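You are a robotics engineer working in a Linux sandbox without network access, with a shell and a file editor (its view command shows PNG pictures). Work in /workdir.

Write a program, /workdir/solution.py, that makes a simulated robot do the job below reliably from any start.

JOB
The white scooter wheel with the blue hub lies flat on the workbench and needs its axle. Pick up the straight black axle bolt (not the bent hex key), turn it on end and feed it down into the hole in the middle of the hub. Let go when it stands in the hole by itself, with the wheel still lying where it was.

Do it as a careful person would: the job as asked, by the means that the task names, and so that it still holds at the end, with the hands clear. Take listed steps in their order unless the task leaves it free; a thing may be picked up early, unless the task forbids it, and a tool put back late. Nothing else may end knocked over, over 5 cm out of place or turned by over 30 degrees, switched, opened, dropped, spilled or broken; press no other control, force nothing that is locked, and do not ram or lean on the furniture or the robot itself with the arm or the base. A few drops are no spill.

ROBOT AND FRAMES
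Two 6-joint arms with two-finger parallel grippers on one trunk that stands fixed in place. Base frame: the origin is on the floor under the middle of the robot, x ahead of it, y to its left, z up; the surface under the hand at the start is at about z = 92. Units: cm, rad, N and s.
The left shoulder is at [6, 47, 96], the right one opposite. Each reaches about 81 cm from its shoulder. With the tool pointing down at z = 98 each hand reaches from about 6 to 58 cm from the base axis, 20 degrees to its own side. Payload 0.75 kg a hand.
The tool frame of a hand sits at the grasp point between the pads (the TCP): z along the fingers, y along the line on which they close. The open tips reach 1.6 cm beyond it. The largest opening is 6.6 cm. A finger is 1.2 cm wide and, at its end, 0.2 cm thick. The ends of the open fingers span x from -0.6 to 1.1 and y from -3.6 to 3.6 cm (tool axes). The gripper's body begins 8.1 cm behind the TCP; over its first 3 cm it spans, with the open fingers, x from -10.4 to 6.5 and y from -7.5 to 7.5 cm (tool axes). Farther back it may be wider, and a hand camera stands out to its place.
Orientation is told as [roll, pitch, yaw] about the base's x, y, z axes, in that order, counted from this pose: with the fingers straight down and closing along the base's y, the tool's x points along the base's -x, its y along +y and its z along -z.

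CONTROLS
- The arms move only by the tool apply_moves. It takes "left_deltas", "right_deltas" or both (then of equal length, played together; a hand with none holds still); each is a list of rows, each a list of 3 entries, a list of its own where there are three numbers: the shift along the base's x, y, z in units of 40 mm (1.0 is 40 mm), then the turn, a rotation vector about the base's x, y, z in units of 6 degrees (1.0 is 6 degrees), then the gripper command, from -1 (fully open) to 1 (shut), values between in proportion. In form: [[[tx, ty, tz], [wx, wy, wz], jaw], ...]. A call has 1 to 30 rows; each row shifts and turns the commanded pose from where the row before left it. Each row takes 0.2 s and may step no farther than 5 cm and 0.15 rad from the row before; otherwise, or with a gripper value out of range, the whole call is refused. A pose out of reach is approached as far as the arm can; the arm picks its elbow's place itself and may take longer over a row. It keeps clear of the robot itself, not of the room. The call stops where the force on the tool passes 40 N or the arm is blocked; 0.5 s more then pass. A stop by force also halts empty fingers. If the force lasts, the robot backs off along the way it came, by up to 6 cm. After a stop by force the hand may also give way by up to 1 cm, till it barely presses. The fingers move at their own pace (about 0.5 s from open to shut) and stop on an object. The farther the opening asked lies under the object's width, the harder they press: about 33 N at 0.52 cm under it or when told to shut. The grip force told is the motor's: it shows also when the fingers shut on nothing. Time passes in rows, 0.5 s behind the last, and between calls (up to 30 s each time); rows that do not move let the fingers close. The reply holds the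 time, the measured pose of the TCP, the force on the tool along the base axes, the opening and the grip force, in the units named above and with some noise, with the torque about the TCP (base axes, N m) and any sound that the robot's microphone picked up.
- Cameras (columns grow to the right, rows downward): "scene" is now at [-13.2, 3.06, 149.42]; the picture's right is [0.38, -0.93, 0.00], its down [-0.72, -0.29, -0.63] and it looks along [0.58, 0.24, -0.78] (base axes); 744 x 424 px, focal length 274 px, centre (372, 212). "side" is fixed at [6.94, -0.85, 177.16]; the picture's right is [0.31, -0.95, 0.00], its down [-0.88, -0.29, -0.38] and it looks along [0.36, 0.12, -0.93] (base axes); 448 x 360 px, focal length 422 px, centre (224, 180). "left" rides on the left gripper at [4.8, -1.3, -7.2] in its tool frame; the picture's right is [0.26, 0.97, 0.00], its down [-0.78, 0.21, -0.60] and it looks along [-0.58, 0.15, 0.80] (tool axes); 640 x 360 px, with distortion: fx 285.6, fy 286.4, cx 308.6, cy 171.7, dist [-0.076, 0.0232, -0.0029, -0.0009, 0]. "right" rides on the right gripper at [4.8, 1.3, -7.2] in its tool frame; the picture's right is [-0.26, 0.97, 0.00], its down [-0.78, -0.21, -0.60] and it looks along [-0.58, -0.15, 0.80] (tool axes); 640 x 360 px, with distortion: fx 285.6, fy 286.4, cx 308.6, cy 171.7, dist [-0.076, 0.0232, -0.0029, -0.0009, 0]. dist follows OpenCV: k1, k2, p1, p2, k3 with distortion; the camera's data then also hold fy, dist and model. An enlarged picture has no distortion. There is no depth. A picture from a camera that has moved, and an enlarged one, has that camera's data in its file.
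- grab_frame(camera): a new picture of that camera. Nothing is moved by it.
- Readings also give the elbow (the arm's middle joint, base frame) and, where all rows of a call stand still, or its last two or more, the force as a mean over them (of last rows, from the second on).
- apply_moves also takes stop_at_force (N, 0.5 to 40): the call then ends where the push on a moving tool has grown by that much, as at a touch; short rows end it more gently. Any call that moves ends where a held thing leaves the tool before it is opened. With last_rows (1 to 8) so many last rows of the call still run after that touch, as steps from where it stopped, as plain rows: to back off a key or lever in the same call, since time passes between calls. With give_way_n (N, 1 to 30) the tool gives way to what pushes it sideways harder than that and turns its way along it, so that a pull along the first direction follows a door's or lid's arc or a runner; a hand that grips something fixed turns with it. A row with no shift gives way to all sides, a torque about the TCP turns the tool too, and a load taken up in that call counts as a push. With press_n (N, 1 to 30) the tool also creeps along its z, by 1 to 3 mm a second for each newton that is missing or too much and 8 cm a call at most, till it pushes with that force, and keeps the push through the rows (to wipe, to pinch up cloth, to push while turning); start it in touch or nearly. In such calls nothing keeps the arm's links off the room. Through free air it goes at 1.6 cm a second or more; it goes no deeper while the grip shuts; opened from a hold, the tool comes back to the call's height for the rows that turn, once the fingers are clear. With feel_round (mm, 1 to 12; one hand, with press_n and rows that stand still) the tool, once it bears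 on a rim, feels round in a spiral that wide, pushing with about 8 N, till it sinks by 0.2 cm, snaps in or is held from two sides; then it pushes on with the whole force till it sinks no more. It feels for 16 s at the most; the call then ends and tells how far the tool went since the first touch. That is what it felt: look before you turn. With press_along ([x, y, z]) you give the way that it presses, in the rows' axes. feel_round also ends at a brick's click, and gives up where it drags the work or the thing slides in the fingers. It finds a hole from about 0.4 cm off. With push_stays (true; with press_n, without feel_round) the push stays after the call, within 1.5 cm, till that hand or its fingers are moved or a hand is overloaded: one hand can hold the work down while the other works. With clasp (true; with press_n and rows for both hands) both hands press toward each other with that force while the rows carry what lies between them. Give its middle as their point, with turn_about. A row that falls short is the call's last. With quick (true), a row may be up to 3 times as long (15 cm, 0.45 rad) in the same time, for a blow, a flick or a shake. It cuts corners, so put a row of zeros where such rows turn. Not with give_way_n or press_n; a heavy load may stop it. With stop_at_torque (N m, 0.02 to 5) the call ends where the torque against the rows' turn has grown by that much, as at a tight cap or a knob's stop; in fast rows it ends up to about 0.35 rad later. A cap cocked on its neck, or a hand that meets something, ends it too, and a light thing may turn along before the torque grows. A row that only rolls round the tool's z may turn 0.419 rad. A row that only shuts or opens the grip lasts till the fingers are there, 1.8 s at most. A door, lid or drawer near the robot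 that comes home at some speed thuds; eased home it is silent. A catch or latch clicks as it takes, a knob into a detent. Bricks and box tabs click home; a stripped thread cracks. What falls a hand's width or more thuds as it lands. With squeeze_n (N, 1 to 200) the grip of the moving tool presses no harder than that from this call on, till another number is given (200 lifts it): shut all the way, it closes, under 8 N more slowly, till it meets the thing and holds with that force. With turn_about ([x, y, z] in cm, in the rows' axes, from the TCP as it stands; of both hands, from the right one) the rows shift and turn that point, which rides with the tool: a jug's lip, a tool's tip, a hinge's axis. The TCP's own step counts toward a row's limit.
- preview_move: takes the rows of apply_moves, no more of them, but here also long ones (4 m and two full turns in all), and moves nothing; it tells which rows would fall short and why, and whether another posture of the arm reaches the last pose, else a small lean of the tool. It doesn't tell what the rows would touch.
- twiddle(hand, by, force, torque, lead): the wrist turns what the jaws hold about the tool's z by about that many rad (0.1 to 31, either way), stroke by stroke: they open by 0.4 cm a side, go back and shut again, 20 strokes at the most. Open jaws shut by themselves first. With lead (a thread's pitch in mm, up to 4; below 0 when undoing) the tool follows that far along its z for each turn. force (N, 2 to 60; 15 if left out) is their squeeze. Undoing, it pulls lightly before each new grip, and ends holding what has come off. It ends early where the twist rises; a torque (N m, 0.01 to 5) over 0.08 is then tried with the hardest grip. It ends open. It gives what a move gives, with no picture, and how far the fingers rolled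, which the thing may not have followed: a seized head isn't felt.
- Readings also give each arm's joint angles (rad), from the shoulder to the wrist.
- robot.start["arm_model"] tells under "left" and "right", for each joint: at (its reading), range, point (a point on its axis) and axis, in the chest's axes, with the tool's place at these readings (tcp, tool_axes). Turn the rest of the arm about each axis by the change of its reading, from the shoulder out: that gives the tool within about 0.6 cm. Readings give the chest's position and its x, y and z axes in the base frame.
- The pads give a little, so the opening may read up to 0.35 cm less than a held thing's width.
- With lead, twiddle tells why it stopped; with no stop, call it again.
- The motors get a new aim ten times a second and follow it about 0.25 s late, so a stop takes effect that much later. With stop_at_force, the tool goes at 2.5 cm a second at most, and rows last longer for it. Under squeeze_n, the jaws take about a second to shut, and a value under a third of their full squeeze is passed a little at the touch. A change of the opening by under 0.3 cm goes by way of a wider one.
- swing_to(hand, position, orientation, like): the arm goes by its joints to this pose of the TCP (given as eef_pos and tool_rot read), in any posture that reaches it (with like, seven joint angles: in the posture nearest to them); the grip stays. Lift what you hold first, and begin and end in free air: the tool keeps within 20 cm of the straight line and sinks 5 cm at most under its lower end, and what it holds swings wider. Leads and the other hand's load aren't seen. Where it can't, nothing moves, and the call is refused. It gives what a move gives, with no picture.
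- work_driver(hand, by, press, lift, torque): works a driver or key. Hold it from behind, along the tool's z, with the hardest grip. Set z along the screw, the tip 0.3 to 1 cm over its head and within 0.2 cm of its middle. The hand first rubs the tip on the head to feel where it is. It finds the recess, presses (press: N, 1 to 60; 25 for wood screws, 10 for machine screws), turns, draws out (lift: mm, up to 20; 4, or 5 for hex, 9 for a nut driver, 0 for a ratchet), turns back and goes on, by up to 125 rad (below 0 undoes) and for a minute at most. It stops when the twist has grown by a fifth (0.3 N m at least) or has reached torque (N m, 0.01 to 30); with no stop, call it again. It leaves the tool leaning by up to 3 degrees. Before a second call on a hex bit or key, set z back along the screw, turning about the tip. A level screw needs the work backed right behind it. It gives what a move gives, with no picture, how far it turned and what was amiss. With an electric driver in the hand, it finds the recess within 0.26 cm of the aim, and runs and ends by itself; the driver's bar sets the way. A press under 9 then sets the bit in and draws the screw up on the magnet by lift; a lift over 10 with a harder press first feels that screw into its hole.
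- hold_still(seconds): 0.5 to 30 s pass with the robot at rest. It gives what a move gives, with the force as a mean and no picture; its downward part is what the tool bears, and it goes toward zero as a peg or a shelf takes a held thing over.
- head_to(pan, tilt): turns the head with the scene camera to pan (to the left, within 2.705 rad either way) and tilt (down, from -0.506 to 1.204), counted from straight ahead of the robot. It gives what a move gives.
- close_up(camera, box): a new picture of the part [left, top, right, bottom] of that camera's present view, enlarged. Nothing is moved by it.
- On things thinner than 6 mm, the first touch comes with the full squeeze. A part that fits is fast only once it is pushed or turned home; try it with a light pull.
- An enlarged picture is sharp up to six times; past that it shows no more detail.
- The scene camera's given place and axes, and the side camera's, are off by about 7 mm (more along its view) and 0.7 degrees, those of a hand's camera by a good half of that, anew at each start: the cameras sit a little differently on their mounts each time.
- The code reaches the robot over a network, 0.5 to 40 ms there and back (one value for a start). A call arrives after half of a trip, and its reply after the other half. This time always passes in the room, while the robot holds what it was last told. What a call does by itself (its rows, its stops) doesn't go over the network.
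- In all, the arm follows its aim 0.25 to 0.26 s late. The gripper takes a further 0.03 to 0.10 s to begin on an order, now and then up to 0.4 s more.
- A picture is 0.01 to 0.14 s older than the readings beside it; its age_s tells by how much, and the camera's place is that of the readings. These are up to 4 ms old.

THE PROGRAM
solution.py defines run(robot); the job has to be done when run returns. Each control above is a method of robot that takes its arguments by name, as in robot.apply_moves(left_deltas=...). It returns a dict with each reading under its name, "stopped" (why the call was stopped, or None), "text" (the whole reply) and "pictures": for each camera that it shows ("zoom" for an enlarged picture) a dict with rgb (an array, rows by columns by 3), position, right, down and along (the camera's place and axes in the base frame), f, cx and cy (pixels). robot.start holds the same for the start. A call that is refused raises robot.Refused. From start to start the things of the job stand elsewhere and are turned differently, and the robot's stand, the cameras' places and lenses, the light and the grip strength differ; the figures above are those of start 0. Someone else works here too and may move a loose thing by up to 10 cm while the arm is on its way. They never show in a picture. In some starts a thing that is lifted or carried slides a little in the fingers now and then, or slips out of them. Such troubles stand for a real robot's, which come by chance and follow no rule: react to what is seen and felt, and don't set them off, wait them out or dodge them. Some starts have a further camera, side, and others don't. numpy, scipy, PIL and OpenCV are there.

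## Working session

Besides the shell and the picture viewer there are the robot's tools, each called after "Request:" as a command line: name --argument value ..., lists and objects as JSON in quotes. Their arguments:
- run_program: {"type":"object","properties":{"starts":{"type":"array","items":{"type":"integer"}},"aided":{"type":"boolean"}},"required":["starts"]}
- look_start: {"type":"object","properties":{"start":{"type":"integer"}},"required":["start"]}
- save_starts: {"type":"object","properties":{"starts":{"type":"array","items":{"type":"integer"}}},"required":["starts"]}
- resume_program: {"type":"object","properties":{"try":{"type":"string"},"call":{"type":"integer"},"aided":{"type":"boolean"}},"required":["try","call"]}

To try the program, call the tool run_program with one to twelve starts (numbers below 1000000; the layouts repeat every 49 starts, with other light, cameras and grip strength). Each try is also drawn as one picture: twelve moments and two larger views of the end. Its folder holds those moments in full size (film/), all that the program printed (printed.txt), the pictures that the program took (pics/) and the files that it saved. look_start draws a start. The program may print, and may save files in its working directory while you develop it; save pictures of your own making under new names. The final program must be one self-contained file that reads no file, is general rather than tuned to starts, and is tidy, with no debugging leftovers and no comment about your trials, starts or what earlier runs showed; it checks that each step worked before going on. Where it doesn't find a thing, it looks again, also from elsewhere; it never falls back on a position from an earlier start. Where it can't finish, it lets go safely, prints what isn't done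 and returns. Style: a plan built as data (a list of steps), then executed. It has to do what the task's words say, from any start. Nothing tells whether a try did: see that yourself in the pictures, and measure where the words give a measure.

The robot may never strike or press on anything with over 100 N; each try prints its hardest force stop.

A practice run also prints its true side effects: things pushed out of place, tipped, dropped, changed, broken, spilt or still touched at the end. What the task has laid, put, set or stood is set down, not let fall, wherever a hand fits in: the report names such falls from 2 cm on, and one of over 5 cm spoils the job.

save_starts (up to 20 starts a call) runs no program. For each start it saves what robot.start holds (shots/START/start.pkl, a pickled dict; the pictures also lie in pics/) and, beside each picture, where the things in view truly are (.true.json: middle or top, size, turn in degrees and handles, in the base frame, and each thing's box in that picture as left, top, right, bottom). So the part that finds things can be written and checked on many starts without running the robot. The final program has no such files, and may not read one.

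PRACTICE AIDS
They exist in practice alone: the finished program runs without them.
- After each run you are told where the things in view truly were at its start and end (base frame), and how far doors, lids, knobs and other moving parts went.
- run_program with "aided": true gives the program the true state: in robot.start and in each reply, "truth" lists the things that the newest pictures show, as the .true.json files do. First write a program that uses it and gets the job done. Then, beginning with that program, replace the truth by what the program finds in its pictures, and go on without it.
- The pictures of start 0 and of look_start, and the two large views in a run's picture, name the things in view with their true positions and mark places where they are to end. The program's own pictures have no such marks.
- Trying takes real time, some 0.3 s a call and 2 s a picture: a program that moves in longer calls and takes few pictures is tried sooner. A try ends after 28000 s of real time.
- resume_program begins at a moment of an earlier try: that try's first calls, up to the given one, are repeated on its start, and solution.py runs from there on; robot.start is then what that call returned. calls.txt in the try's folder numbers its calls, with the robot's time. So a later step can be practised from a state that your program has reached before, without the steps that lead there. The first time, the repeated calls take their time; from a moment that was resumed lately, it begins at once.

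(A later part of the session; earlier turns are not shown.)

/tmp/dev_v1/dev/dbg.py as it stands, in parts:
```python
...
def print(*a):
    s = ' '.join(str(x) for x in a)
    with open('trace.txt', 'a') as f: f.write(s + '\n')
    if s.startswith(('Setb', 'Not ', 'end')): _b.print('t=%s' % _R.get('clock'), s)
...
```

View /workdir/runs/031_start240/film.png

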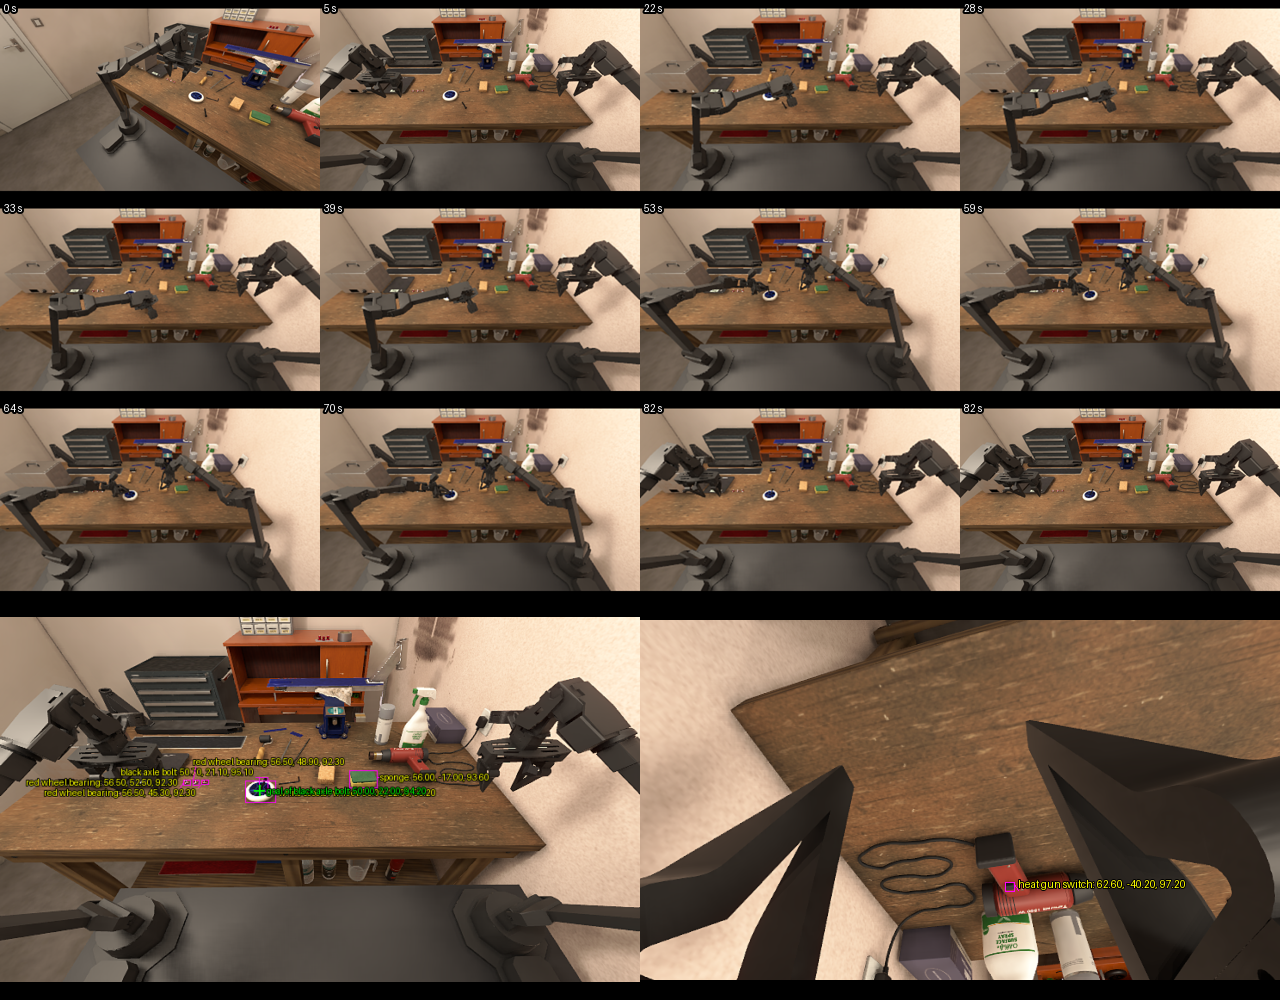

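```bash
cd /workdir && sed -n 1,380p solution.py
```

```text
"""Stand the black axle bolt in the hub of the scooter wheel.

The bolt is gripped at a slant, so that the wrist can turn it on end with the
hand still clear of the bench. If no arm can grip it like that where it lies,
it is first laid down again at a better place. The head camera and the camera
of the free hand then guide it into the hole, measured against the wheel's rim.

Lengths are in cm, angles in rad, all in the robot's base frame.
"""
from collections import Counter, namedtuple
from contextlib import suppress
from itertools import product

import cv2
import numpy as np
from scipy import ndimage
from scipy.optimize import least_squares
from scipy.spatial.transform import Rotation

rad = np.radians
UP = np.array([0.0, 0.0, 1.0])

# The things of the job.
BENCH = 92.0
WHEEL_R, WHEEL_H = 5.5, 2.4
RIM_R, RIM_H = 3.97, 2.3         # the circle where blue hub and white tyre meet
HUB_TOP = BENCH + 2.2            # under this height the hub hides the bolt
BOLT_L, SHAFT_L, SHAFT_R, HEAD_R = 6.8, 6.0, 0.4, 0.65
LYING_H = 0.55                   # height of the lying bolt's axis


class Setback(Exception):
    """A step did not have the effect that it should."""


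def unit(v):
    return v / np.linalg.norm(v, axis=-1, keepdims=True)


def heading(azimuth, pitch=0.0):
    """The direction with this azimuth that points `pitch` below the level."""
    c = np.cos(pitch)
    return np.stack(np.broadcast_arrays(c * np.cos(azimuth), c * np.sin(azimuth), -np.sin(pitch)), -1)


def azimuth_of(v):
    return np.arctan2(v[1], v[0])


def wrap(angle):
    return (angle + np.pi) % (2 * np.pi) - np.pi


def turn(rotvec):
    return Rotation.from_rotvec(rotvec).as_matrix()


def turn_between(a, b):
    """The rotation vector that takes orientation a to orientation b."""
    return Rotation.from_matrix(b @ a.T).as_rotvec()


# --------------------------------------------------------------------- seeing

class View:
    """A picture together with its camera."""

    def __init__(self, picture):
        self.rgb = np.asarray(picture["rgb"], np.float32)
        self.position = np.array(picture["position"], float)
        self.axes = np.array([picture[k] for k in ("right", "down", "along")], float)
        self.focal = np.array([picture["f"], picture.get("fy", picture["f"])], float)
        self.centre = np.array([picture["cx"], picture["cy"]], float) - 0.5
        self.size = np.array(self.rgb.shape[1::-1])
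        if "dist" in picture:
            lens = np.diag([*self.focal, 1.0])
            lens[:2, 2] = self.centre
            self.rgb = cv2.undistort(self.rgb, lens, np.array(picture["dist"], float))
        # Low on black things and their sheen, high on bright or coloured ones, also in shadow.
        smooth = cv2.GaussianBlur(self.rgb, (0, 0), 0.8)
        self.shade = np.log(smooth.max(2) - 0.75 * smooth.min(2) + 6)

    def project(self, points):
        local = (points - self.position) @ self.axes.T
        return local[..., :2] / local[..., 2:] * self.focal + self.centre

    def rays(self, pixels):
        flat = (pixels - self.centre) / self.focal
        return flat @ self.axes[:2] + self.axes[2]

    def on_level(self, pixels, z):
        rays = self.rays(pixels)
        return self.position + rays * (z - self.position[2]) / rays[..., 2:]

    def scale_at(self, point):
        """Pixels to the cm."""
        return self.focal[0] / ((point - self.position) @ self.axes[2])


def sample(image, pixels):
    return ndimage.map_coordinates(image, [pixels[..., 1], pixels[..., 0]], order=1, mode="nearest")


def edge_contrast(view, points, outward, margin):
    """How much blacker the picture is inside these outline points than outside, -1 to 1."""
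    inside, outside = (sample(view.shade, view.project(points + s * margin * outward)) for s in (-1, 1))
    return np.tanh(1.3 * (outside - inside))


def blobs(mask, min_area):
    """The pixel coordinates of each connected part of a mask."""
    count, labels, stats, _ = cv2.connectedComponentsWithStats(mask.astype(np.uint8))
    for i in range(1, count):
        if stats[i, cv2.CC_STAT_AREA] >= min_area:
            yield np.argwhere(labels == i)[:, ::-1].astype(float)


def circle(centre, radius, height, count=90):
    angles = np.linspace(0, 2 * np.pi, count, endpoint=False)
    return centre + radius * heading(angles) + height * UP


def rim_edge(view, wheel, reach):
    """Pixels near the expected rim where the picture steps from hub to tyre."""
    ring = view.project(circle(wheel, RIM_R, RIM_H))
    outward = unit(view.project(circle(wheel, RIM_R + 0.1, RIM_H)) - ring)
    scale = view.scale_at(wheel)
    offsets = np.linspace(-reach, reach, 81) * scale
    lines = sample(view.rgb[..., 0], ring[:, None] + offsets[:, None] * outward[:, None])
    width = max(1.0, 1.0 / (offsets[1] - offsets[0]))
    slope = ndimage.gaussian_filter1d(lines, width, axis=1, order=1)
    found = ring + offsets[slope.argmax(1), None] * outward
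    margin = max(2.0, 0.1 * scale) * outward
    inside, outside = (sample(view.rgb[..., 0], found + side * margin) for side in (-1, 1))
    blue = sample(view.rgb[..., 2], found - margin)
    return found[(outside > 2 * inside + 20) & (blue > 1.2 * inside)]


def blue_patches(view):
    red, green, blue = np.moveaxis(cv2.GaussianBlur(view.rgb, (0, 0), 0.8), 2, 0)
    mask = ((blue > 1.4 * red + 8) & (blue > 1.15 * green)).astype(np.uint8)
    return blobs(cv2.morphologyEx(mask, cv2.MORPH_CLOSE, np.ones((3, 3), np.uint8)), 40)


def fit_rim(view, wheel):
    """The wheel near this guess, and the number of rim points that show it."""
    for _ in range(2):
        flat = view.on_level(rim_edge(view, wheel, 1.2), BENCH + RIM_H)[:, :2]
        if len(flat) < 20:
            break
        fit = least_squares(lambda c: np.linalg.norm(flat - c[:2], axis=1) - c[2],
                            [*wheel[:2], RIM_R], loss="cauchy", f_scale=0.1)
        wheel = np.array([*fit.x[:2], BENCH])
    return wheel, len(flat)


def find_wheel(view):
    """Where the middle of the wheel rests on the bench, or None."""
    best, most = None, 45
    for pixels in blue_patches(view):
        if view.rays(pixels)[:, 2].max() > -0.1:
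            continue
        flat = view.on_level(pixels, BENCH + RIM_H)[:, :2]
        middle, radius = cv2.minEnclosingCircle(flat.astype(np.float32))
        if 0.7 < radius / RIM_R < 1.4:
            wheel, count = fit_rim(view, np.array([*middle, BENCH]))
            if count > most:
                best, most = wheel, count
    return best


def turn_to_hub(view, wheel):
    """Roughly correct a hand camera's axes, so that the hub shows where it is known to lie."""
    expected = unit(wheel + RIM_H * UP - view.position)
    rays = unit(view.rays(np.vstack([np.empty((0, 2)), *blue_patches(view)])))
    near = rays[rays @ expected > np.cos(rad(20))]
    if len(near):
        view.axes = Rotation.align_vectors([expected], [near.mean(0)])[0].apply(view.axes)


def register(view, wheel, tilt_doubt):
    """Correct a view's camera pose so that its rim lies level at `wheel`.

    Returns where the wheel lay by the uncorrected view, or None if it isn't seen.
    """
    seen = find_wheel(view)
    if seen is None:
        return None
    rim = wheel + RIM_H * UP
    arm, axes = view.position - seen - RIM_H * UP, view.axes

    def place(change):
        tilt = turn([change[3], change[4], 0.0])
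        view.position, view.axes = rim + tilt @ arm + change[:3], axes @ tilt.T

    def misfit(change, edge):
        place(change)
        off = np.linalg.norm(view.on_level(edge, rim[2]) - rim, axis=1) - RIM_R
        return np.append(off / 0.03, change[3:] / tilt_doubt)

    change = np.zeros(5)
    for reach in (0.9, 0.3):
        place(change)
        edge = rim_edge(view, wheel, reach)
        if len(edge) < 40:
            return None
        change = least_squares(misfit, change, args=(edge,), loss="soft_l1", x_scale=[1, 1, 1, .03, .03]).x
    return seen if np.median(np.abs(misfit(change, edge))) < 2 else None


Bolt = namedtuple("Bolt", "tip axis")     # the axis points from the tip to the head

STATIONS = np.concatenate([np.linspace(0.25, SHAFT_L - 0.4, 22), np.linspace(SHAFT_L + 0.2, BOLT_L - 0.15, 4)])
RADII = np.where(STATIONS < SHAFT_L, SHAFT_R, HEAD_R)


def along(bolt, distance):
    return bolt.tip + distance * bolt.axis


def lying_bolt(x, y, azimuth):
    axis = heading(azimuth, -0.035)
    return Bolt(np.array([x, y, BENCH + LYING_H]) - BOLT_L / 2 * axis, axis)


def outline_score(view, tips, axes, margin, floor=0.0):
    """How well the picture shows the bolt's outline in each of many poses, up to 1.
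    What lies under the height `floor` is taken as hidden, and counts as fair."""
    tips, axes = tips[:, None], axes[:, None]
    sight = unit(tips + BOLT_L / 2 * axes - view.position)
    across = unit(np.cross(axes, sight))
    onward = np.cross(sight, across)
    depth = np.cross(across, axes)
    depth *= np.sign(np.sum(depth * onward, -1, keepdims=True))

    spine = tips + STATIONS[:, None] * axes
    left, right = (edge_contrast(view, spine + s * RADII[:, None] * across, s * across, margin) for s in (-1, 1))
    sides = np.where(spine[..., 2] > floor, 0.25 * (left + right) + 0.5 * np.minimum(left, right), 0.4)
    arc = np.array([[-0.6], [0.0], [0.6]])
    cap = np.sin(arc) * across + np.cos(arc) * depth
    top = edge_contrast(view, tips + BOLT_L * axes + 0.9 * HEAD_R * cap, onward, margin).mean(1)
    end = edge_contrast(view, tips - 0.85 * SHAFT_R * cap, -onward, margin).mean(1)
    end = np.where(tips[:, 0, 2] > floor, end, 0.4)
    return (sides.sum(1) + 3 * top + 3 * end) / (len(STATIONS) + 6)


def search(score, start, spread, margins, draws=1500):
    """Maximise score(candidates, margin) by drawing again and again round the best ones."""
    random = np.random.default_rng(0)
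    best = np.array([start], float)
    cloud = best + random.normal(size=(draws, len(start))) * spread
    for margin in margins:
        cloud = np.vstack([best, cloud])
        scores = score(cloud, margin)
        best = cloud[np.argsort(-scores)[:20]]
        parents, others, thirds = best[(len(best) * random.random((3, 300)) ** 2).astype(int)]
        sizes = 10 ** random.uniform(-2.0, -0.2, (300, 1))
        cloud = parents + 0.6 * (others - thirds) + sizes * random.normal(size=parents.shape) * spread
    return best[0], scores.max()


def likely_bolts(view, points):
    """The lying bolts with their middle at one of these points that best fit the picture:
    up to two, since the bolt may touch another dark thing."""
    azimuths = np.linspace(0, 2 * np.pi, 72, endpoint=False)
    middles, azimuths = np.repeat(points, len(azimuths), 0), np.tile(azimuths, len(points))
    axes = heading(azimuths)
    scores = outline_score(view, middles - BOLT_L / 2 * axes, axes, 0.25)
    for _ in range(2):
        best = scores.argmax()
        if scores[best] > 0.3:
            yield lying_bolt(*middles[best, :2], azimuths[best])
        scores[np.linalg.norm(middles - middles[best], axis=1) < 3.0] = 0


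def dark_bars(view):
    """Guesses at the bolt in the dark streaks on the bench."""
    scale = view.scale_at(view.on_level(view.size / 2, BENCH))
    size = int(2.2 * scale) | 1
    ground = cv2.morphologyEx(view.shade, cv2.MORPH_CLOSE, cv2.getStructuringElement(cv2.MORPH_ELLIPSE, (size, size)))
    for pixels in blobs(ground - view.shade > 0.6, 1.5 * scale ** 2):
        flat = view.on_level(pixels, BENCH + LYING_H)
        if 4.5 < np.linalg.norm(np.ptp(flat, axis=0)) < 25:
            yield from likely_bolts(view, flat[::len(flat) // 200 + 1])


def fit_lying_bolt(view, guess, doubt=0.3, height_doubt=0.01):
    """The lying bolt near this guess, either way round, that best explains the picture; and its score."""
    middle, azimuth = along(guess, BOLT_L / 2), azimuth_of(guess.axis)
    sight = view.position - middle

    def poses(x):
        centres = middle + x[:, :2] @ np.eye(3)[:2] + x[:, 3:] * sight / sight[2]
        axes = heading(x[:, 2], -np.arcsin(guess.axis[2]))
        return centres - BOLT_L / 2 * axes, axes

    def score(x, margin):
        return outline_score(view, *poses(x), margin) - 0.002 * (x[:, 3] / height_doubt) ** 2

    margins = np.maximum(np.geomspace(0.25, 0.05, 16), max(0.11, 1.0 / view.scale_at(middle)))
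    spread = [doubt, doubt, 0.1, height_doubt]
    fits = []
    for flip in (0, np.pi):
        x, value = search(score, [0, 0, azimuth + flip, 0], spread, margins, int(4000 * doubt))
        tips, axes = poses(x[None])
        fits.append((Bolt(tips[0], axes[0]), value))
    return max(fits, key=lambda fit: fit[1] + 0.15 * head_excess(view, fit[0]))


def shade_across(view, bolt, stations, offsets):
    """The picture's shade on lines across the bolt, one row for each station."""
    across = unit(np.cross(bolt.axis, bolt.tip - view.position))
    return sample(view.shade, view.project(along(bolt, stations[:, None, None]) + offsets[:, None] * across))


def head_excess(view, bolt):
    """How much blacker the picture is across the head than across the tip."""
    end, offsets = np.linspace(0.2, 0.8, 5), np.linspace(-0.7, 0.7, 17)
    return np.mean(shade_across(view, bolt, end, offsets) - shade_across(view, bolt, BOLT_L - end, offsets))


def dark_width(view, bolt, start, end):
    """The width of the black band between two stations of the bolt; 0 unless it lies on a light ground."""
    offsets = np.linspace(-1.2, 1.2, 121)
    profile = shade_across(view, bolt, np.linspace(start, end, 12), offsets).mean(0)
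    dark, light = np.percentile(profile, [15, 85])
    if light < max(dark + 0.45, np.percentile(view.shade, 75) - 0.9):
        return 0.0
    rise = np.sign(offsets) * ndimage.gaussian_filter1d(profile, 1.5, order=1)
    left, right = (offsets[np.where(np.abs(offsets - middle) < 0.4, rise, 0).argmax()] for middle in (-0.55, 0.55))
    return right - left


def has_bolt_shape(view, bolt):
    """Tells the bolt from the thinner hex key and from streaks without a head."""
    shaft, head = dark_width(view, bolt, 0.8, 4.8), dark_width(view, bolt, SHAFT_L + 0.2, BOLT_L - 0.2)
    return 0.6 < shaft < 1.25 and 1.05 < head < 1.8


def has_free_ends(view, bolt):
    """Tells the bolt from a stretch of something longer, such as a cord."""
    offsets, beyond = np.linspace(-0.5, 0.5, 11), np.linspace(0.3, 2.5, 12)
    body = np.median(shade_across(view, bolt, STATIONS, offsets / 2))
    return all(shade_across(view, bolt, stations, offsets).min(1).max() > body + 0.4
               for stations in (-beyond, BOLT_L + beyond))


def overlaps_wheel(view, bolt, wheel):
    """Whether the bolt shows in front of the wheel, so that one view can't tell how high it lies."""
    spine = view.on_level(view.project(along(bolt, STATIONS[:, None])), BENCH + WHEEL_H)
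    return np.linalg.norm((spine - wheel)[:, :2], axis=1).min() < WHEEL_R - 0.8


def fit_bolt(views, guess, doubt, lean_doubt, floor=0.0):
    """The bolt near this guess that best explains two registered views; and its score in each."""
    across = np.linalg.svd(guess.axis[None])[2][1:]

    def poses(x):
        axes = unit(guess.axis + x[:, 3:] @ across)
        return along(guess, BOLT_L / 2) + x[:, :3] - BOLT_L / 2 * axes, axes

    def scores(x, margin):
        return np.array([outline_score(view, *poses(x), margin, floor) for view in views])

    spread = np.array([doubt] * 3 + [lean_doubt] * 2)
    margins = np.maximum(np.geomspace(0.3, 0.03, 30), 0.08)
    x, _ = search(lambda x, margin: scores(x, margin).mean(0) - 0.002 * np.sum((x / spread) ** 2, 1),
                  np.zeros(5), spread, margins, 8000)
    tips, axes = poses(x[None])
    return Bolt(tips[0], axes[0]), scores(x[None], 0.11)[:, 0]


def stands_in_hub(views, wheel):
    bolt, values = fit_bolt(views, Bolt(wheel, UP), 0.5, 0.35, HUB_TOP)
    return values.min() > 0.45 and np.linalg.norm(along(bolt, 1.4) - wheel - 1.3 * UP) < 1.0


def find_fallen_bolt(views, wheel):
    """The bolt if two registered views show it lying on the wheel or against it, else None."""
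    def poses(x):
```

```bash
cd /workdir && python - <<'E'
from PIL import Image
ns=['036','037','039','040','044','045','062','063','071','072']
ims=[Image.open(f'runs/031_start240/pics/{n}_zoom.png') for n in ns]
print([i.size for i in ims])
W=420
ims=[i.resize((W,int(W*i.size[1]/i.size[0]))) for i in ims]
H=max(i.size[1] for i in ims)
out=Image.new('RGB',(W*5,H*2))
for k,i in enumerate(ims): out.paste(i,(W*(k//2),H*(k%2)))
out.save('/tmp/s240.png')
E
```

```text
[(744, 424), (640, 358), (744, 424), (640, 358), (744, 424), (640, 358), (744, 424), (640, 358), (744, 424), (640, 358)]
```

View /tmp/s240.png

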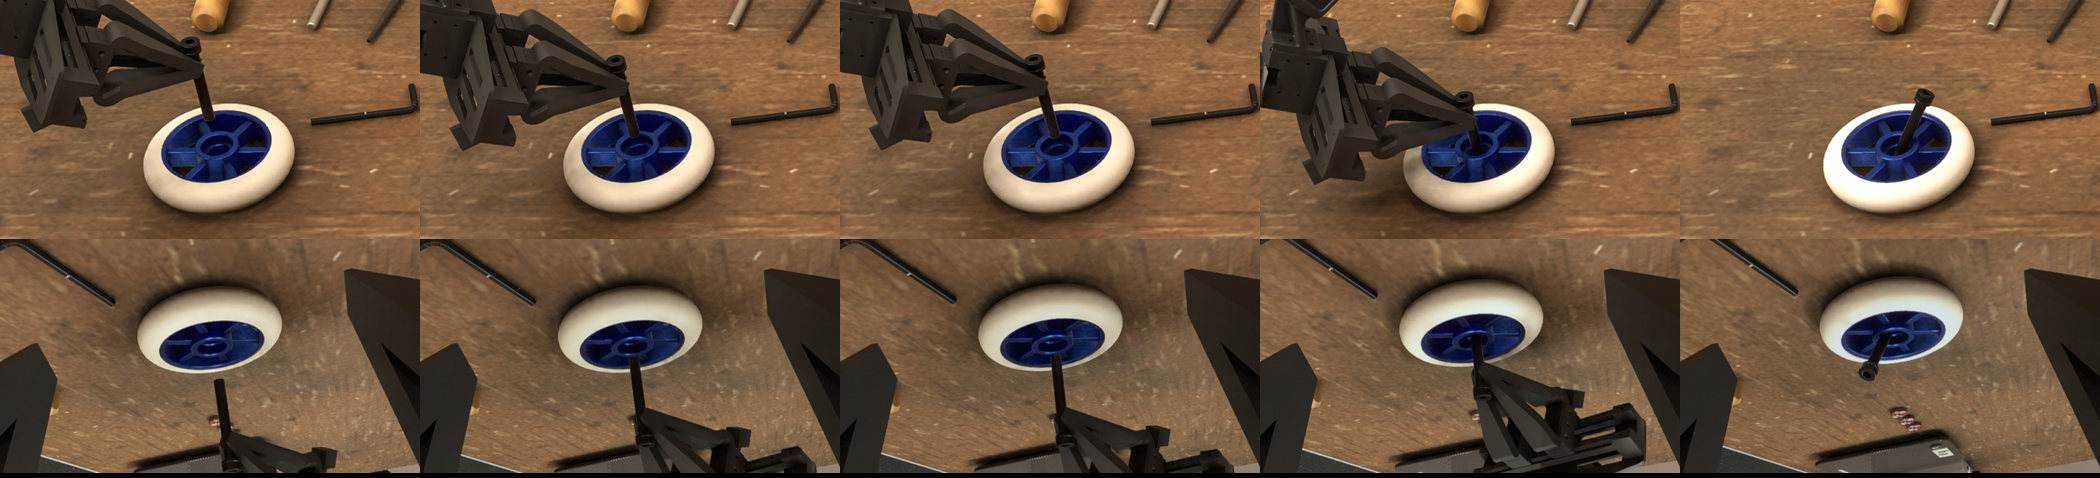

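```bash
cd /workdir && sed -n 380,740p solution.py
```

```text
    def poses(x):
        distance = np.linalg.norm(x[:, :2], axis=1, keepdims=True)
        height = LYING_H + (WHEEL_H - 0.2) * (distance < WHEEL_R - 0.3)
        centres = wheel + np.hstack([x[:, :2] / np.maximum(1.0, distance / 7.5), height])
        return centres - BOLT_L / 2 * heading(x[:, 2]), heading(x[:, 2])

    fits = []
    for view in views:
        x, _ = search(lambda x, margin: outline_score(view, *poses(x), margin),
                      np.zeros(3), [4.0, 4.0, 3.0], np.geomspace(0.3, 0.11, 12), 50000)
        for tip, axis in zip(*poses(np.array([x, x + [0, 0, np.pi]]))):
            bolt, values = fit_bolt(views, Bolt(tip, axis), 0.7, 0.25)
            could_lie = abs(bolt.axis[2]) < 0.65 and min(bolt.tip[2], along(bolt, BOLT_L)[2]) > BENCH - 0.2
            if could_lie and values.min() > 0.27 and any(has_bolt_shape(view, bolt) for view in views):
                fits.append((values.sum(), bolt))
    return max(fits, key=lambda fit: fit[0])[1] if fits else None


# Edges of an open finger as its hand's camera sees them: from, to, outward (tool axes, +y finger).
FINGER_EDGES = np.array([[(0.71, 3.3, 1.6), (-0.17, 3.3, 1.6), (0.0, -0.7, 0.7)],
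                         [(-0.17, 3.3, 1.6), (-0.58, 3.3, -0.6), (-0.7, -0.7, 0.0)],
                         [(0.71, 3.65, 1.6), (1.11, 3.89, 0.2), (0.7, 0.5, 0.5)]])


def centre_on_fingers(view, pose):
    """Correct a hand camera's place so that the open fingers show where they are."""
    edges = np.concatenate([FINGER_EDGES, FINGER_EDGES * [1, -1, 1]]) @ pose.axes.T
    share = np.linspace(0.12, 0.88, 6)[:, None, None]
    points = pose.place + ((1 - share) * edges[:, 0] + share * edges[:, 1]).reshape(-1, 3)
    outward = np.tile(edges[:, 2], (len(share), 1))
    offset, value = search(lambda x, margin: edge_contrast(view, points + x[:, None], outward, margin).mean(1),
                           np.zeros(3), 0.5, np.geomspace(0.25, 0.06, 14), 3000)
    if value > 0.4:
        view.position = view.position - offset


class BenchMap:
    """How far each place on the bench is from its edges and from things lying on it."""
    CORNER, CELL, CELLS = np.array([15.0, -55.0]), 0.5, (130, 220)

    def __init__(self, view, wheel, bolt):
        places = np.stack([*(np.indices(self.CELLS) * self.CELL + self.CORNER[:, None, None]),
                           np.full(self.CELLS, BENCH)], -1)
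        pixels = view.project(places)
        in_view = np.all((pixels > 0) & (pixels < view.size - 1), -1)
        colour = np.log(np.stack([sample(view.rgb[..., c], pixels) for c in range(3)], -1) + 10)
        colour = cv2.GaussianBlur(colour, (0, 0), 0.8)
        from_wheel = np.linalg.norm(places - wheel, axis=-1)
        off = colour - np.median(colour[in_view & (from_wheel < 25)], 0)
        light = off.mean(-1)
        bare = in_view & (np.abs(off - light[..., None]).max(-1) < 0.17)
        bare &= (light > -0.55) & (np.abs(light - ndimage.median_filter(light, 31)) < 0.25)
        if bolt is not None:
            station = np.clip((places - bolt.tip) @ bolt.axis, 0, BOLT_L)
            bare |= np.linalg.norm((places - along(bolt, station[..., None]))[..., :2], axis=-1) < 2.0
        bare = ~ndimage.binary_opening(~bare, np.ones((2, 2))) & (from_wheel > WHEEL_R)
        self.distance = ndimage.distance_transform_edt(np.pad(bare, 1))[1:-1, 1:-1] * self.CELL

    def room(self, points):
        """The least free distance round these points."""
        cells = (np.atleast_2d(points)[:, :2] - self.CORNER) / self.CELL
        return sample(self.distance, cells[:, ::-1]).min()


# --------------------------------------------------------------------- moving

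Pose = namedtuple("Pose", "place axes")

PLAY = np.array([3, 36, 14, 5, 8, 3]) / 1000      # how far each joint's command turns before the joint follows
UPPER_JOINTS = np.array([0, 1, 1, 0, 0, 0], bool)
OPEN, SHUT = 6.6, 0.0


def tool_axes(azimuth, pitch, roll=0.0):
    """Fingers toward `azimuth`, `pitch` below the level, the hand's camera under them."""
    return Rotation.from_euler("ZXY", [azimuth, roll, np.pi / 2 + pitch]).as_matrix()


def tool_angles(axes):
    azimuth, roll, tip = Rotation.from_matrix(axes).as_euler("ZXY")
    return np.array([azimuth, tip % (2 * np.pi) - np.pi / 2, roll])


def shifted(pose, shift):
    return Pose(pose.place + shift, pose.axes)


class Arm:
    """One arm: its kinematics, and moves that make up for the friction in its joints."""

    def __init__(self, robot, name):
        self.robot, self.name = robot, name
        model = robot.start["arm_model"][name]
        points = np.array(model["point"]) + robot.start["chest position"]
        tcp = np.array(model["tcp"]) + robot.start["chest position"]
        self.side = model["axis"][0][2]
        self.shoulder = points[1]
        self.upper, self.fore, self.hand = np.linalg.norm(np.diff([*points[[1, 3, 5]], tcp], axis=0), axis=1)
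        upper = points[3] - points[1]
        self.crook = np.arctan2(upper @ heading(self.side * model["at"][0]), upper[2]) - model["at"][1]
        self.limits = np.delete(model["range"], 2, 0)
        self.limits[2, 0] = self.crook + 0.15      # short of a stretched elbow
        self.limits[4, 0] = 0.12                   # short of a straight wrist
        self.read(robot.start)
        self.aim, self.slack, self.opening = self.pose, np.zeros(6), OPEN
        camera = View(robot.start["pictures"][name]).position
        self.camera = (camera - self.pose.place) @ self.pose.axes

    def read(self, reply):
        axes = Rotation.from_euler("xyz", reply[self.name + "_tool_rot"]).as_matrix() @ np.diag([-1.0, 1, -1])
        self.pose = Pose(np.array(reply[self.name + "_eef_pos"], float), axes)
        self.width = reply[self.name + "_gripper_width"]

    def forward(self, q):
        waist = turn(self.side * q[0] * UP)
        forearm = waist @ turn([0, q[1] + q[2], 0])
        axes = forearm @ Rotation.from_euler("ZYZ", [self.side * q[3], q[4], self.side * q[5]]).as_matrix()
        elbow = self.shoulder + self.upper * (waist @ turn([0, q[1] + self.crook, 0]))[:, 2]
        return Pose(elbow + self.fore * forearm[:, 2] + self.hand * axes[:, 2], axes)

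    def reaches(self, point):
        return np.linalg.norm(point - self.shoulder) < self.upper + self.fore + self.hand

    def wrist(self, pose):
        return pose.place - self.hand * pose.axes[:, 2] - self.shoulder

    def joints(self, pose):
        wrist = self.wrist(pose)
        span = np.linalg.norm(wrist)
        first, second = (np.arccos(min(1.0, (a * a + span * span - b * b) / (2 * a * span)))
                         for a, b in ((self.upper, self.fore), (self.fore, self.upper)))
        waist, slope = azimuth_of(wrist), np.arccos(wrist[2] / span)
        shoulder = slope - first - self.crook
        forearm = np.array([heading(waist, slope + second), heading(waist + np.pi / 2),
                            heading(waist, slope + second - np.pi / 2)])
        m = forearm @ pose.axes
        return np.array([self.side * waist, shoulder, slope + second - shoulder,
                         self.side * np.arctan2(m[1, 2], m[0, 2]), np.arccos(np.clip(m[2, 2], -1, 1)),
                         self.side * np.arctan2(m[2, 1], -m[2, 0])])

    def leeway(self, *poses):
        """How much the arm has to spare at the worst of these poses: 1 is plenty, under 0 too little."""
        spare = 1.0
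        for pose in poses:
            q = self.joints(pose)
            reach = self.upper + self.fore - np.linalg.norm(self.wrist(pose))
            room = min(np.min(q - self.limits[:, 0]), np.min(self.limits[:, 1] - q))
            spare = min(spare, (reach - 0.4) / 6.0, (room - 0.04) / 0.35)
        return spare

    def eased(self, pose):
        """This pose, drawn back toward the shoulder and unbent as far as the arm needs it."""
        wrist = self.wrist(pose)
        excess = np.hypot(*wrist[:2]) - np.sqrt((self.upper + self.fore - 1.6) ** 2 - wrist[2] ** 2)
        q = self.joints(shifted(pose, -max(0.0, excess) * heading(azimuth_of(wrist))))
        return self.forward(np.clip(q, *(self.limits + [0.06, -0.06]).T))

    def route(self, start, goal):
        """Joint angles along an even way between two poses, or None if the arm can't go it.
        A held bolt goes straight, so that it stays over the bench; else the wrist does."""
        end = self.joints(goal)
        if np.any(end != np.clip(end, *self.limits.T)):
            return None
        first, last = tool_angles(start.axes), tool_angles(goal.axes)
        short = wrap(last[0] - first[0])
        levers = (0.0, self.hand) if self.holds_bolt() else (self.hand,)
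        for swing, lever in product((short, short - np.sign(short) * 2 * np.pi), levers):
            last[0] = first[0] + swing
            leaving, arriving = (pose.place - lever * pose.axes[:, 2] for pose in (start, goal))
            count = int(max(np.linalg.norm(goal.place - start.place) / 2.5, np.abs(last - first).max() / 0.1)) + 1
            path = [self.joints(start)]
            for share in np.arange(1, count) / count:
                axes = tool_axes(*(first + share * (last - first)))
                place = leaving + share * (arriving - leaving) + lever * axes[:, 2]
                place[2] = start.place[2] + share * (goal.place[2] - start.place[2])
                path.append(self.joints(self.eased(Pose(place, axes))))
            path = np.array(path + [end])
            if np.abs(np.diff(path, axis=0)).max() < 0.7:
                return path[1:]
        return None

    def send(self, aims):
        """Command these poses, one after the other."""
        rows, jaw = [], float(np.clip(1 - 2 * self.opening / OPEN, -1, 1))
        for aim in aims:
            shift, twist = aim.place - self.aim.place, turn_between(self.aim.axes, aim.axes)
            count = int(max(np.linalg.norm(shift) / 4.0, np.linalg.norm(twist) / 0.14)) + 1
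            rows += [[(shift / count / 4.0).tolist(), (twist / count / rad(6)).tolist(), jaw]] * count
            self.aim = aim
        for first in range(0, len(rows), 30):
            reply = self.robot.apply_moves(**{self.name + "_deltas": rows[first:first + 30]})
            self.read(reply)
            if reply["stopped"] or "out of reach" in reply["text"]:
                self.aim, self.slack = self.pose, np.zeros(6)
                raise Setback(f"the {self.name} arm's move ended early: {reply['stopped'] or 'out of reach'}")

    def follow(self, path):
        """Go through these joint angles, leading each joint by its play and its present offset."""
        before = self.joints(self.pose)
        offset = self.joints(self.aim) - before - self.slack
        aims = []
        for q in path:
            self.slack = np.where(np.abs(q - before) > 0.002, np.sign(q - before) * PLAY / 2, self.slack)
            aims.append(self.forward(np.clip(q + offset + self.slack, *self.limits.T)))
            before = q
        self.send(aims)

    def go(self, goal, within=0.6):
        """Move to a pose and correct until the readings agree with it."""
        path = self.route(self.pose, goal)
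        if path is None:
            raise Setback(f"the {self.name} arm has no way to its next pose")
        self.follow(path)
        for _ in range(4):
            miss = (goal.place - self.pose.place) * [1, 1, 0.6]
            if max(np.linalg.norm(miss), 8 * np.linalg.norm(turn_between(self.pose.axes, goal.axes))) < within:
                break
            self.follow(path[-1:])

    def rise_to(self, height):
        if self.pose.place[2] < height - 0.8:
            self.go(self.eased(shifted(self.pose, (height - self.pose.place[2]) * UP)))

    def set_opening(self, opening):
        self.opening = opening
        self.send([self.aim] * 3)

    def holds_bolt(self):
        return self.opening == SHUT and 0.42 < self.width < 1.6

    def step_down(self, pose):
        """Sink a little toward the line under the pose. Shoulder and elbow go on or wait,
        since reversing them would jog the hand. Returns whether one of them had to take up its play."""
        here, slack = self.joints(self.pose), self.slack
        level, lower = (self.joints(Pose(np.append(pose.place[:2], self.pose.place[2] - drop), pose.axes))
                        for drop in (0.0, 0.2))
        waits = UPPER_JOINTS & ((lower - here) * (lower - level) < 0)
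        self.follow([np.where(waits, here, lower)])
        return np.any(UPPER_JOINTS & (slack != self.slack))

    def touch_down(self, pose, beyond):
        """Sink until something bears the hand, to at most `beyond` cm under the pose."""
        height, light, patience = self.pose.place[2], self.aim, 4
        for _ in range(80):
            if self.pose.place[2] <= pose.place[2] - beyond:
                return
            took_up_play = self.step_down(pose)
            patience -= 1
            if took_up_play or abs(self.pose.place[2] - height) > 0.08:
                height, light, patience = self.pose.place[2], self.aim, 3 + took_up_play
            elif patience == 0:
                self.send([light])
                return


# ------------------------------------------------------------------- planning

# flip: 0 with the hand's camera on the tip's side, pi on the head's; station: cm from the tip;
# skew: how far the closing fingers turn the bolt on the bench.
Grasp = namedtuple("Grasp", "flip pitch roll skew station")
FEEDING_GRASP = Grasp(0.0, rad(116), 0.0, 0.0, 4.5)      # leans over the head
FEEDING_PITCH = FEEDING_GRASP.pitch - np.pi / 2
FLATTEST = rad(14)                                  # any flatter, and the hand would meet the bench
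FINGER_CORNERS = np.array([[-0.17, 0.0, 1.6], [0.71, 0.0, 1.6]])
PINCH = np.array([0.27, 0.0, 1.15])                 # where the bolt's axis passes between the pads
GRASP_OPENING = 2.8
# The outer faces of the fingers at that opening, and the edge of the gripper's body on its camera's side.
HAND_OUTLINE = np.array([[x, side * y, z] for side in (-1, 1) for x, y, z in (
    (0.3, 1.6, 1.6), (-0.8, 2.3, -1.2), (1.6, 2.3, -1.2), (6.5, 2.0, -8.1), (6.5, 6.0, -8.1))])
PARK = np.array([26.0, 40.0, 116.0])
CARRY_H = BENCH + 7.0
CLEAR_H = BENCH + 11.0
HOVER_TIP = WHEEL_H + 3.5


def grasp_pose(bolt, grasp):
    """The pose with the pads beside the lying bolt and the fingertips on the bench."""
    axes = tool_axes(azimuth_of(bolt.axis) + grasp.flip + grasp.skew, grasp.pitch, grasp.roll)
    place = along(bolt, grasp.station) - axes @ PINCH
    place[2] = along(bolt, grasp.station)[2] - LYING_H - (FINGER_CORNERS @ axes[2]).min()
    return Pose(place, axes)


def look_pose(arm, bolt, grasp, higher=0.0):
    """A pose over the grasp from which the hand's camera sees the whole bolt."""
    low = grasp_pose(bolt, grasp._replace(pitch=max(grasp.pitch, rad(55))))
    middle = along(bolt, BOLT_L / 2)
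    place = middle - low.axes @ [-2.2, 0.0, 5.4]
    place[2] = low.place[2] + 4.5
    back = place + low.axes @ arm.camera - middle
    return arm.eased(Pose(place + higher * back / back[2], low.axes))


def in_tool(bolt, pose):
    return Bolt((bolt.tip - pose.place) @ pose.axes, bolt.axis @ pose.axes)


def in_base(held, pose):
    return Bolt(pose.place + pose.axes @ held.tip, pose.axes @ held.axis)


def feeding_pose(held, tip, azimuth):
    """The pose that stands the held bolt upright with its tip at `tip`."""
    axes = tool_axes(azimuth, FEEDING_PITCH)
    axes = Rotation.align_vectors([UP], [axes @ held.axis])[0].as_matrix() @ axes
    return Pose(tip - axes @ held.tip, axes)


def grasp_value(arm, bolt, grasp, bench):
    """How good a grasp is, for reach and for room round the hand; under 0 it won't do."""
    low = grasp_pose(bolt, grasp)
    value = arm.leeway(low, shifted(low, 3.0 * UP))
    if value < 0:
        return value
    outline = low.place + HAND_OUTLINE @ low.axes.T
    room = bench.room(outline[outline[:, 2] < BENCH + 3.5])
    return value * min(1.0, 0.02 + room / 1.2)


def plan_feeding(arm, wheel, head_place):
    """The best azimuth for this hand over the wheel, side-on to the head camera; and its value."""
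    sample_bolt = lying_bolt(0, 0, 0)
    held = in_tool(sample_bolt, grasp_pose(sample_bolt, FEEDING_GRASP))
    options = []
    for offset in rad(np.arange(60, 116, 5)):
        azimuth = azimuth_of(wheel - head_place) + arm.side * offset
        poses = [feeding_pose(held, wheel + height * UP, azimuth) for height in (0, HOVER_TIP)]
        options.append((arm.leeway(*poses) - 0.3 * abs(offset - rad(85)), azimuth))
    return max(options)


def plan_watching(arm, wheel, head_place, used):
    """A pose whose camera sees the hub between its fingers, across the head camera's line of sight,
    and if it can be, away from the poses already used."""
    hub = wheel + WHEEL_H * UP
    sight = unit(hub - head_place)
    gaze = unit(np.array([0.0, 0.0, 1.6]) - arm.camera)
    best, most = None, 0.0
    for offset, pitch, distance in product(rad(np.arange(25, 100, 5)), rad([56, 62]), range(26, 50, 2)):
        axes = tool_axes(azimuth_of(sight) + arm.side * offset, pitch)
        pose = Pose(hub - axes @ (arm.camera + distance * gaze), axes)
        hand = pose.place - np.outer([0, 10, 20], axes[:, 2]) - hub
        if np.linalg.norm(np.cross(hand, sight), axis=1).min() < 13 or arm.leeway(pose) < 0.3:
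            continue
        value = abs(np.sin(azimuth_of(axes @ gaze) - azimuth_of(sight))) / np.sqrt(distance)
        value /= 1 + sum(np.linalg.norm(pose.place - old.place) < 3.5 for old in used)
        if value > most:
            best, most = pose, value
    return best


def plan_relay(arms, feeder, bolt, bench, failed):
    """An arm, a grasp, and a pose in which to lay the bolt down so that the feeding arm can grip it well."""
    middle = along(bolt, BOLT_L / 2)
    spots = []
    for x, y in product(np.arange(30.0, 60, 3), np.arange(-30.0, 40, 3)):
        if bench.room([x, y]) > 7.5:
            for azimuth in rad(np.arange(0, 360, 20)):
                spot = lying_bolt(x, y, azimuth)
                value = grasp_value(feeder, spot, FEEDING_GRASP, bench)
                swing = abs(wrap(azimuth - azimuth_of(bolt.axis)))
```

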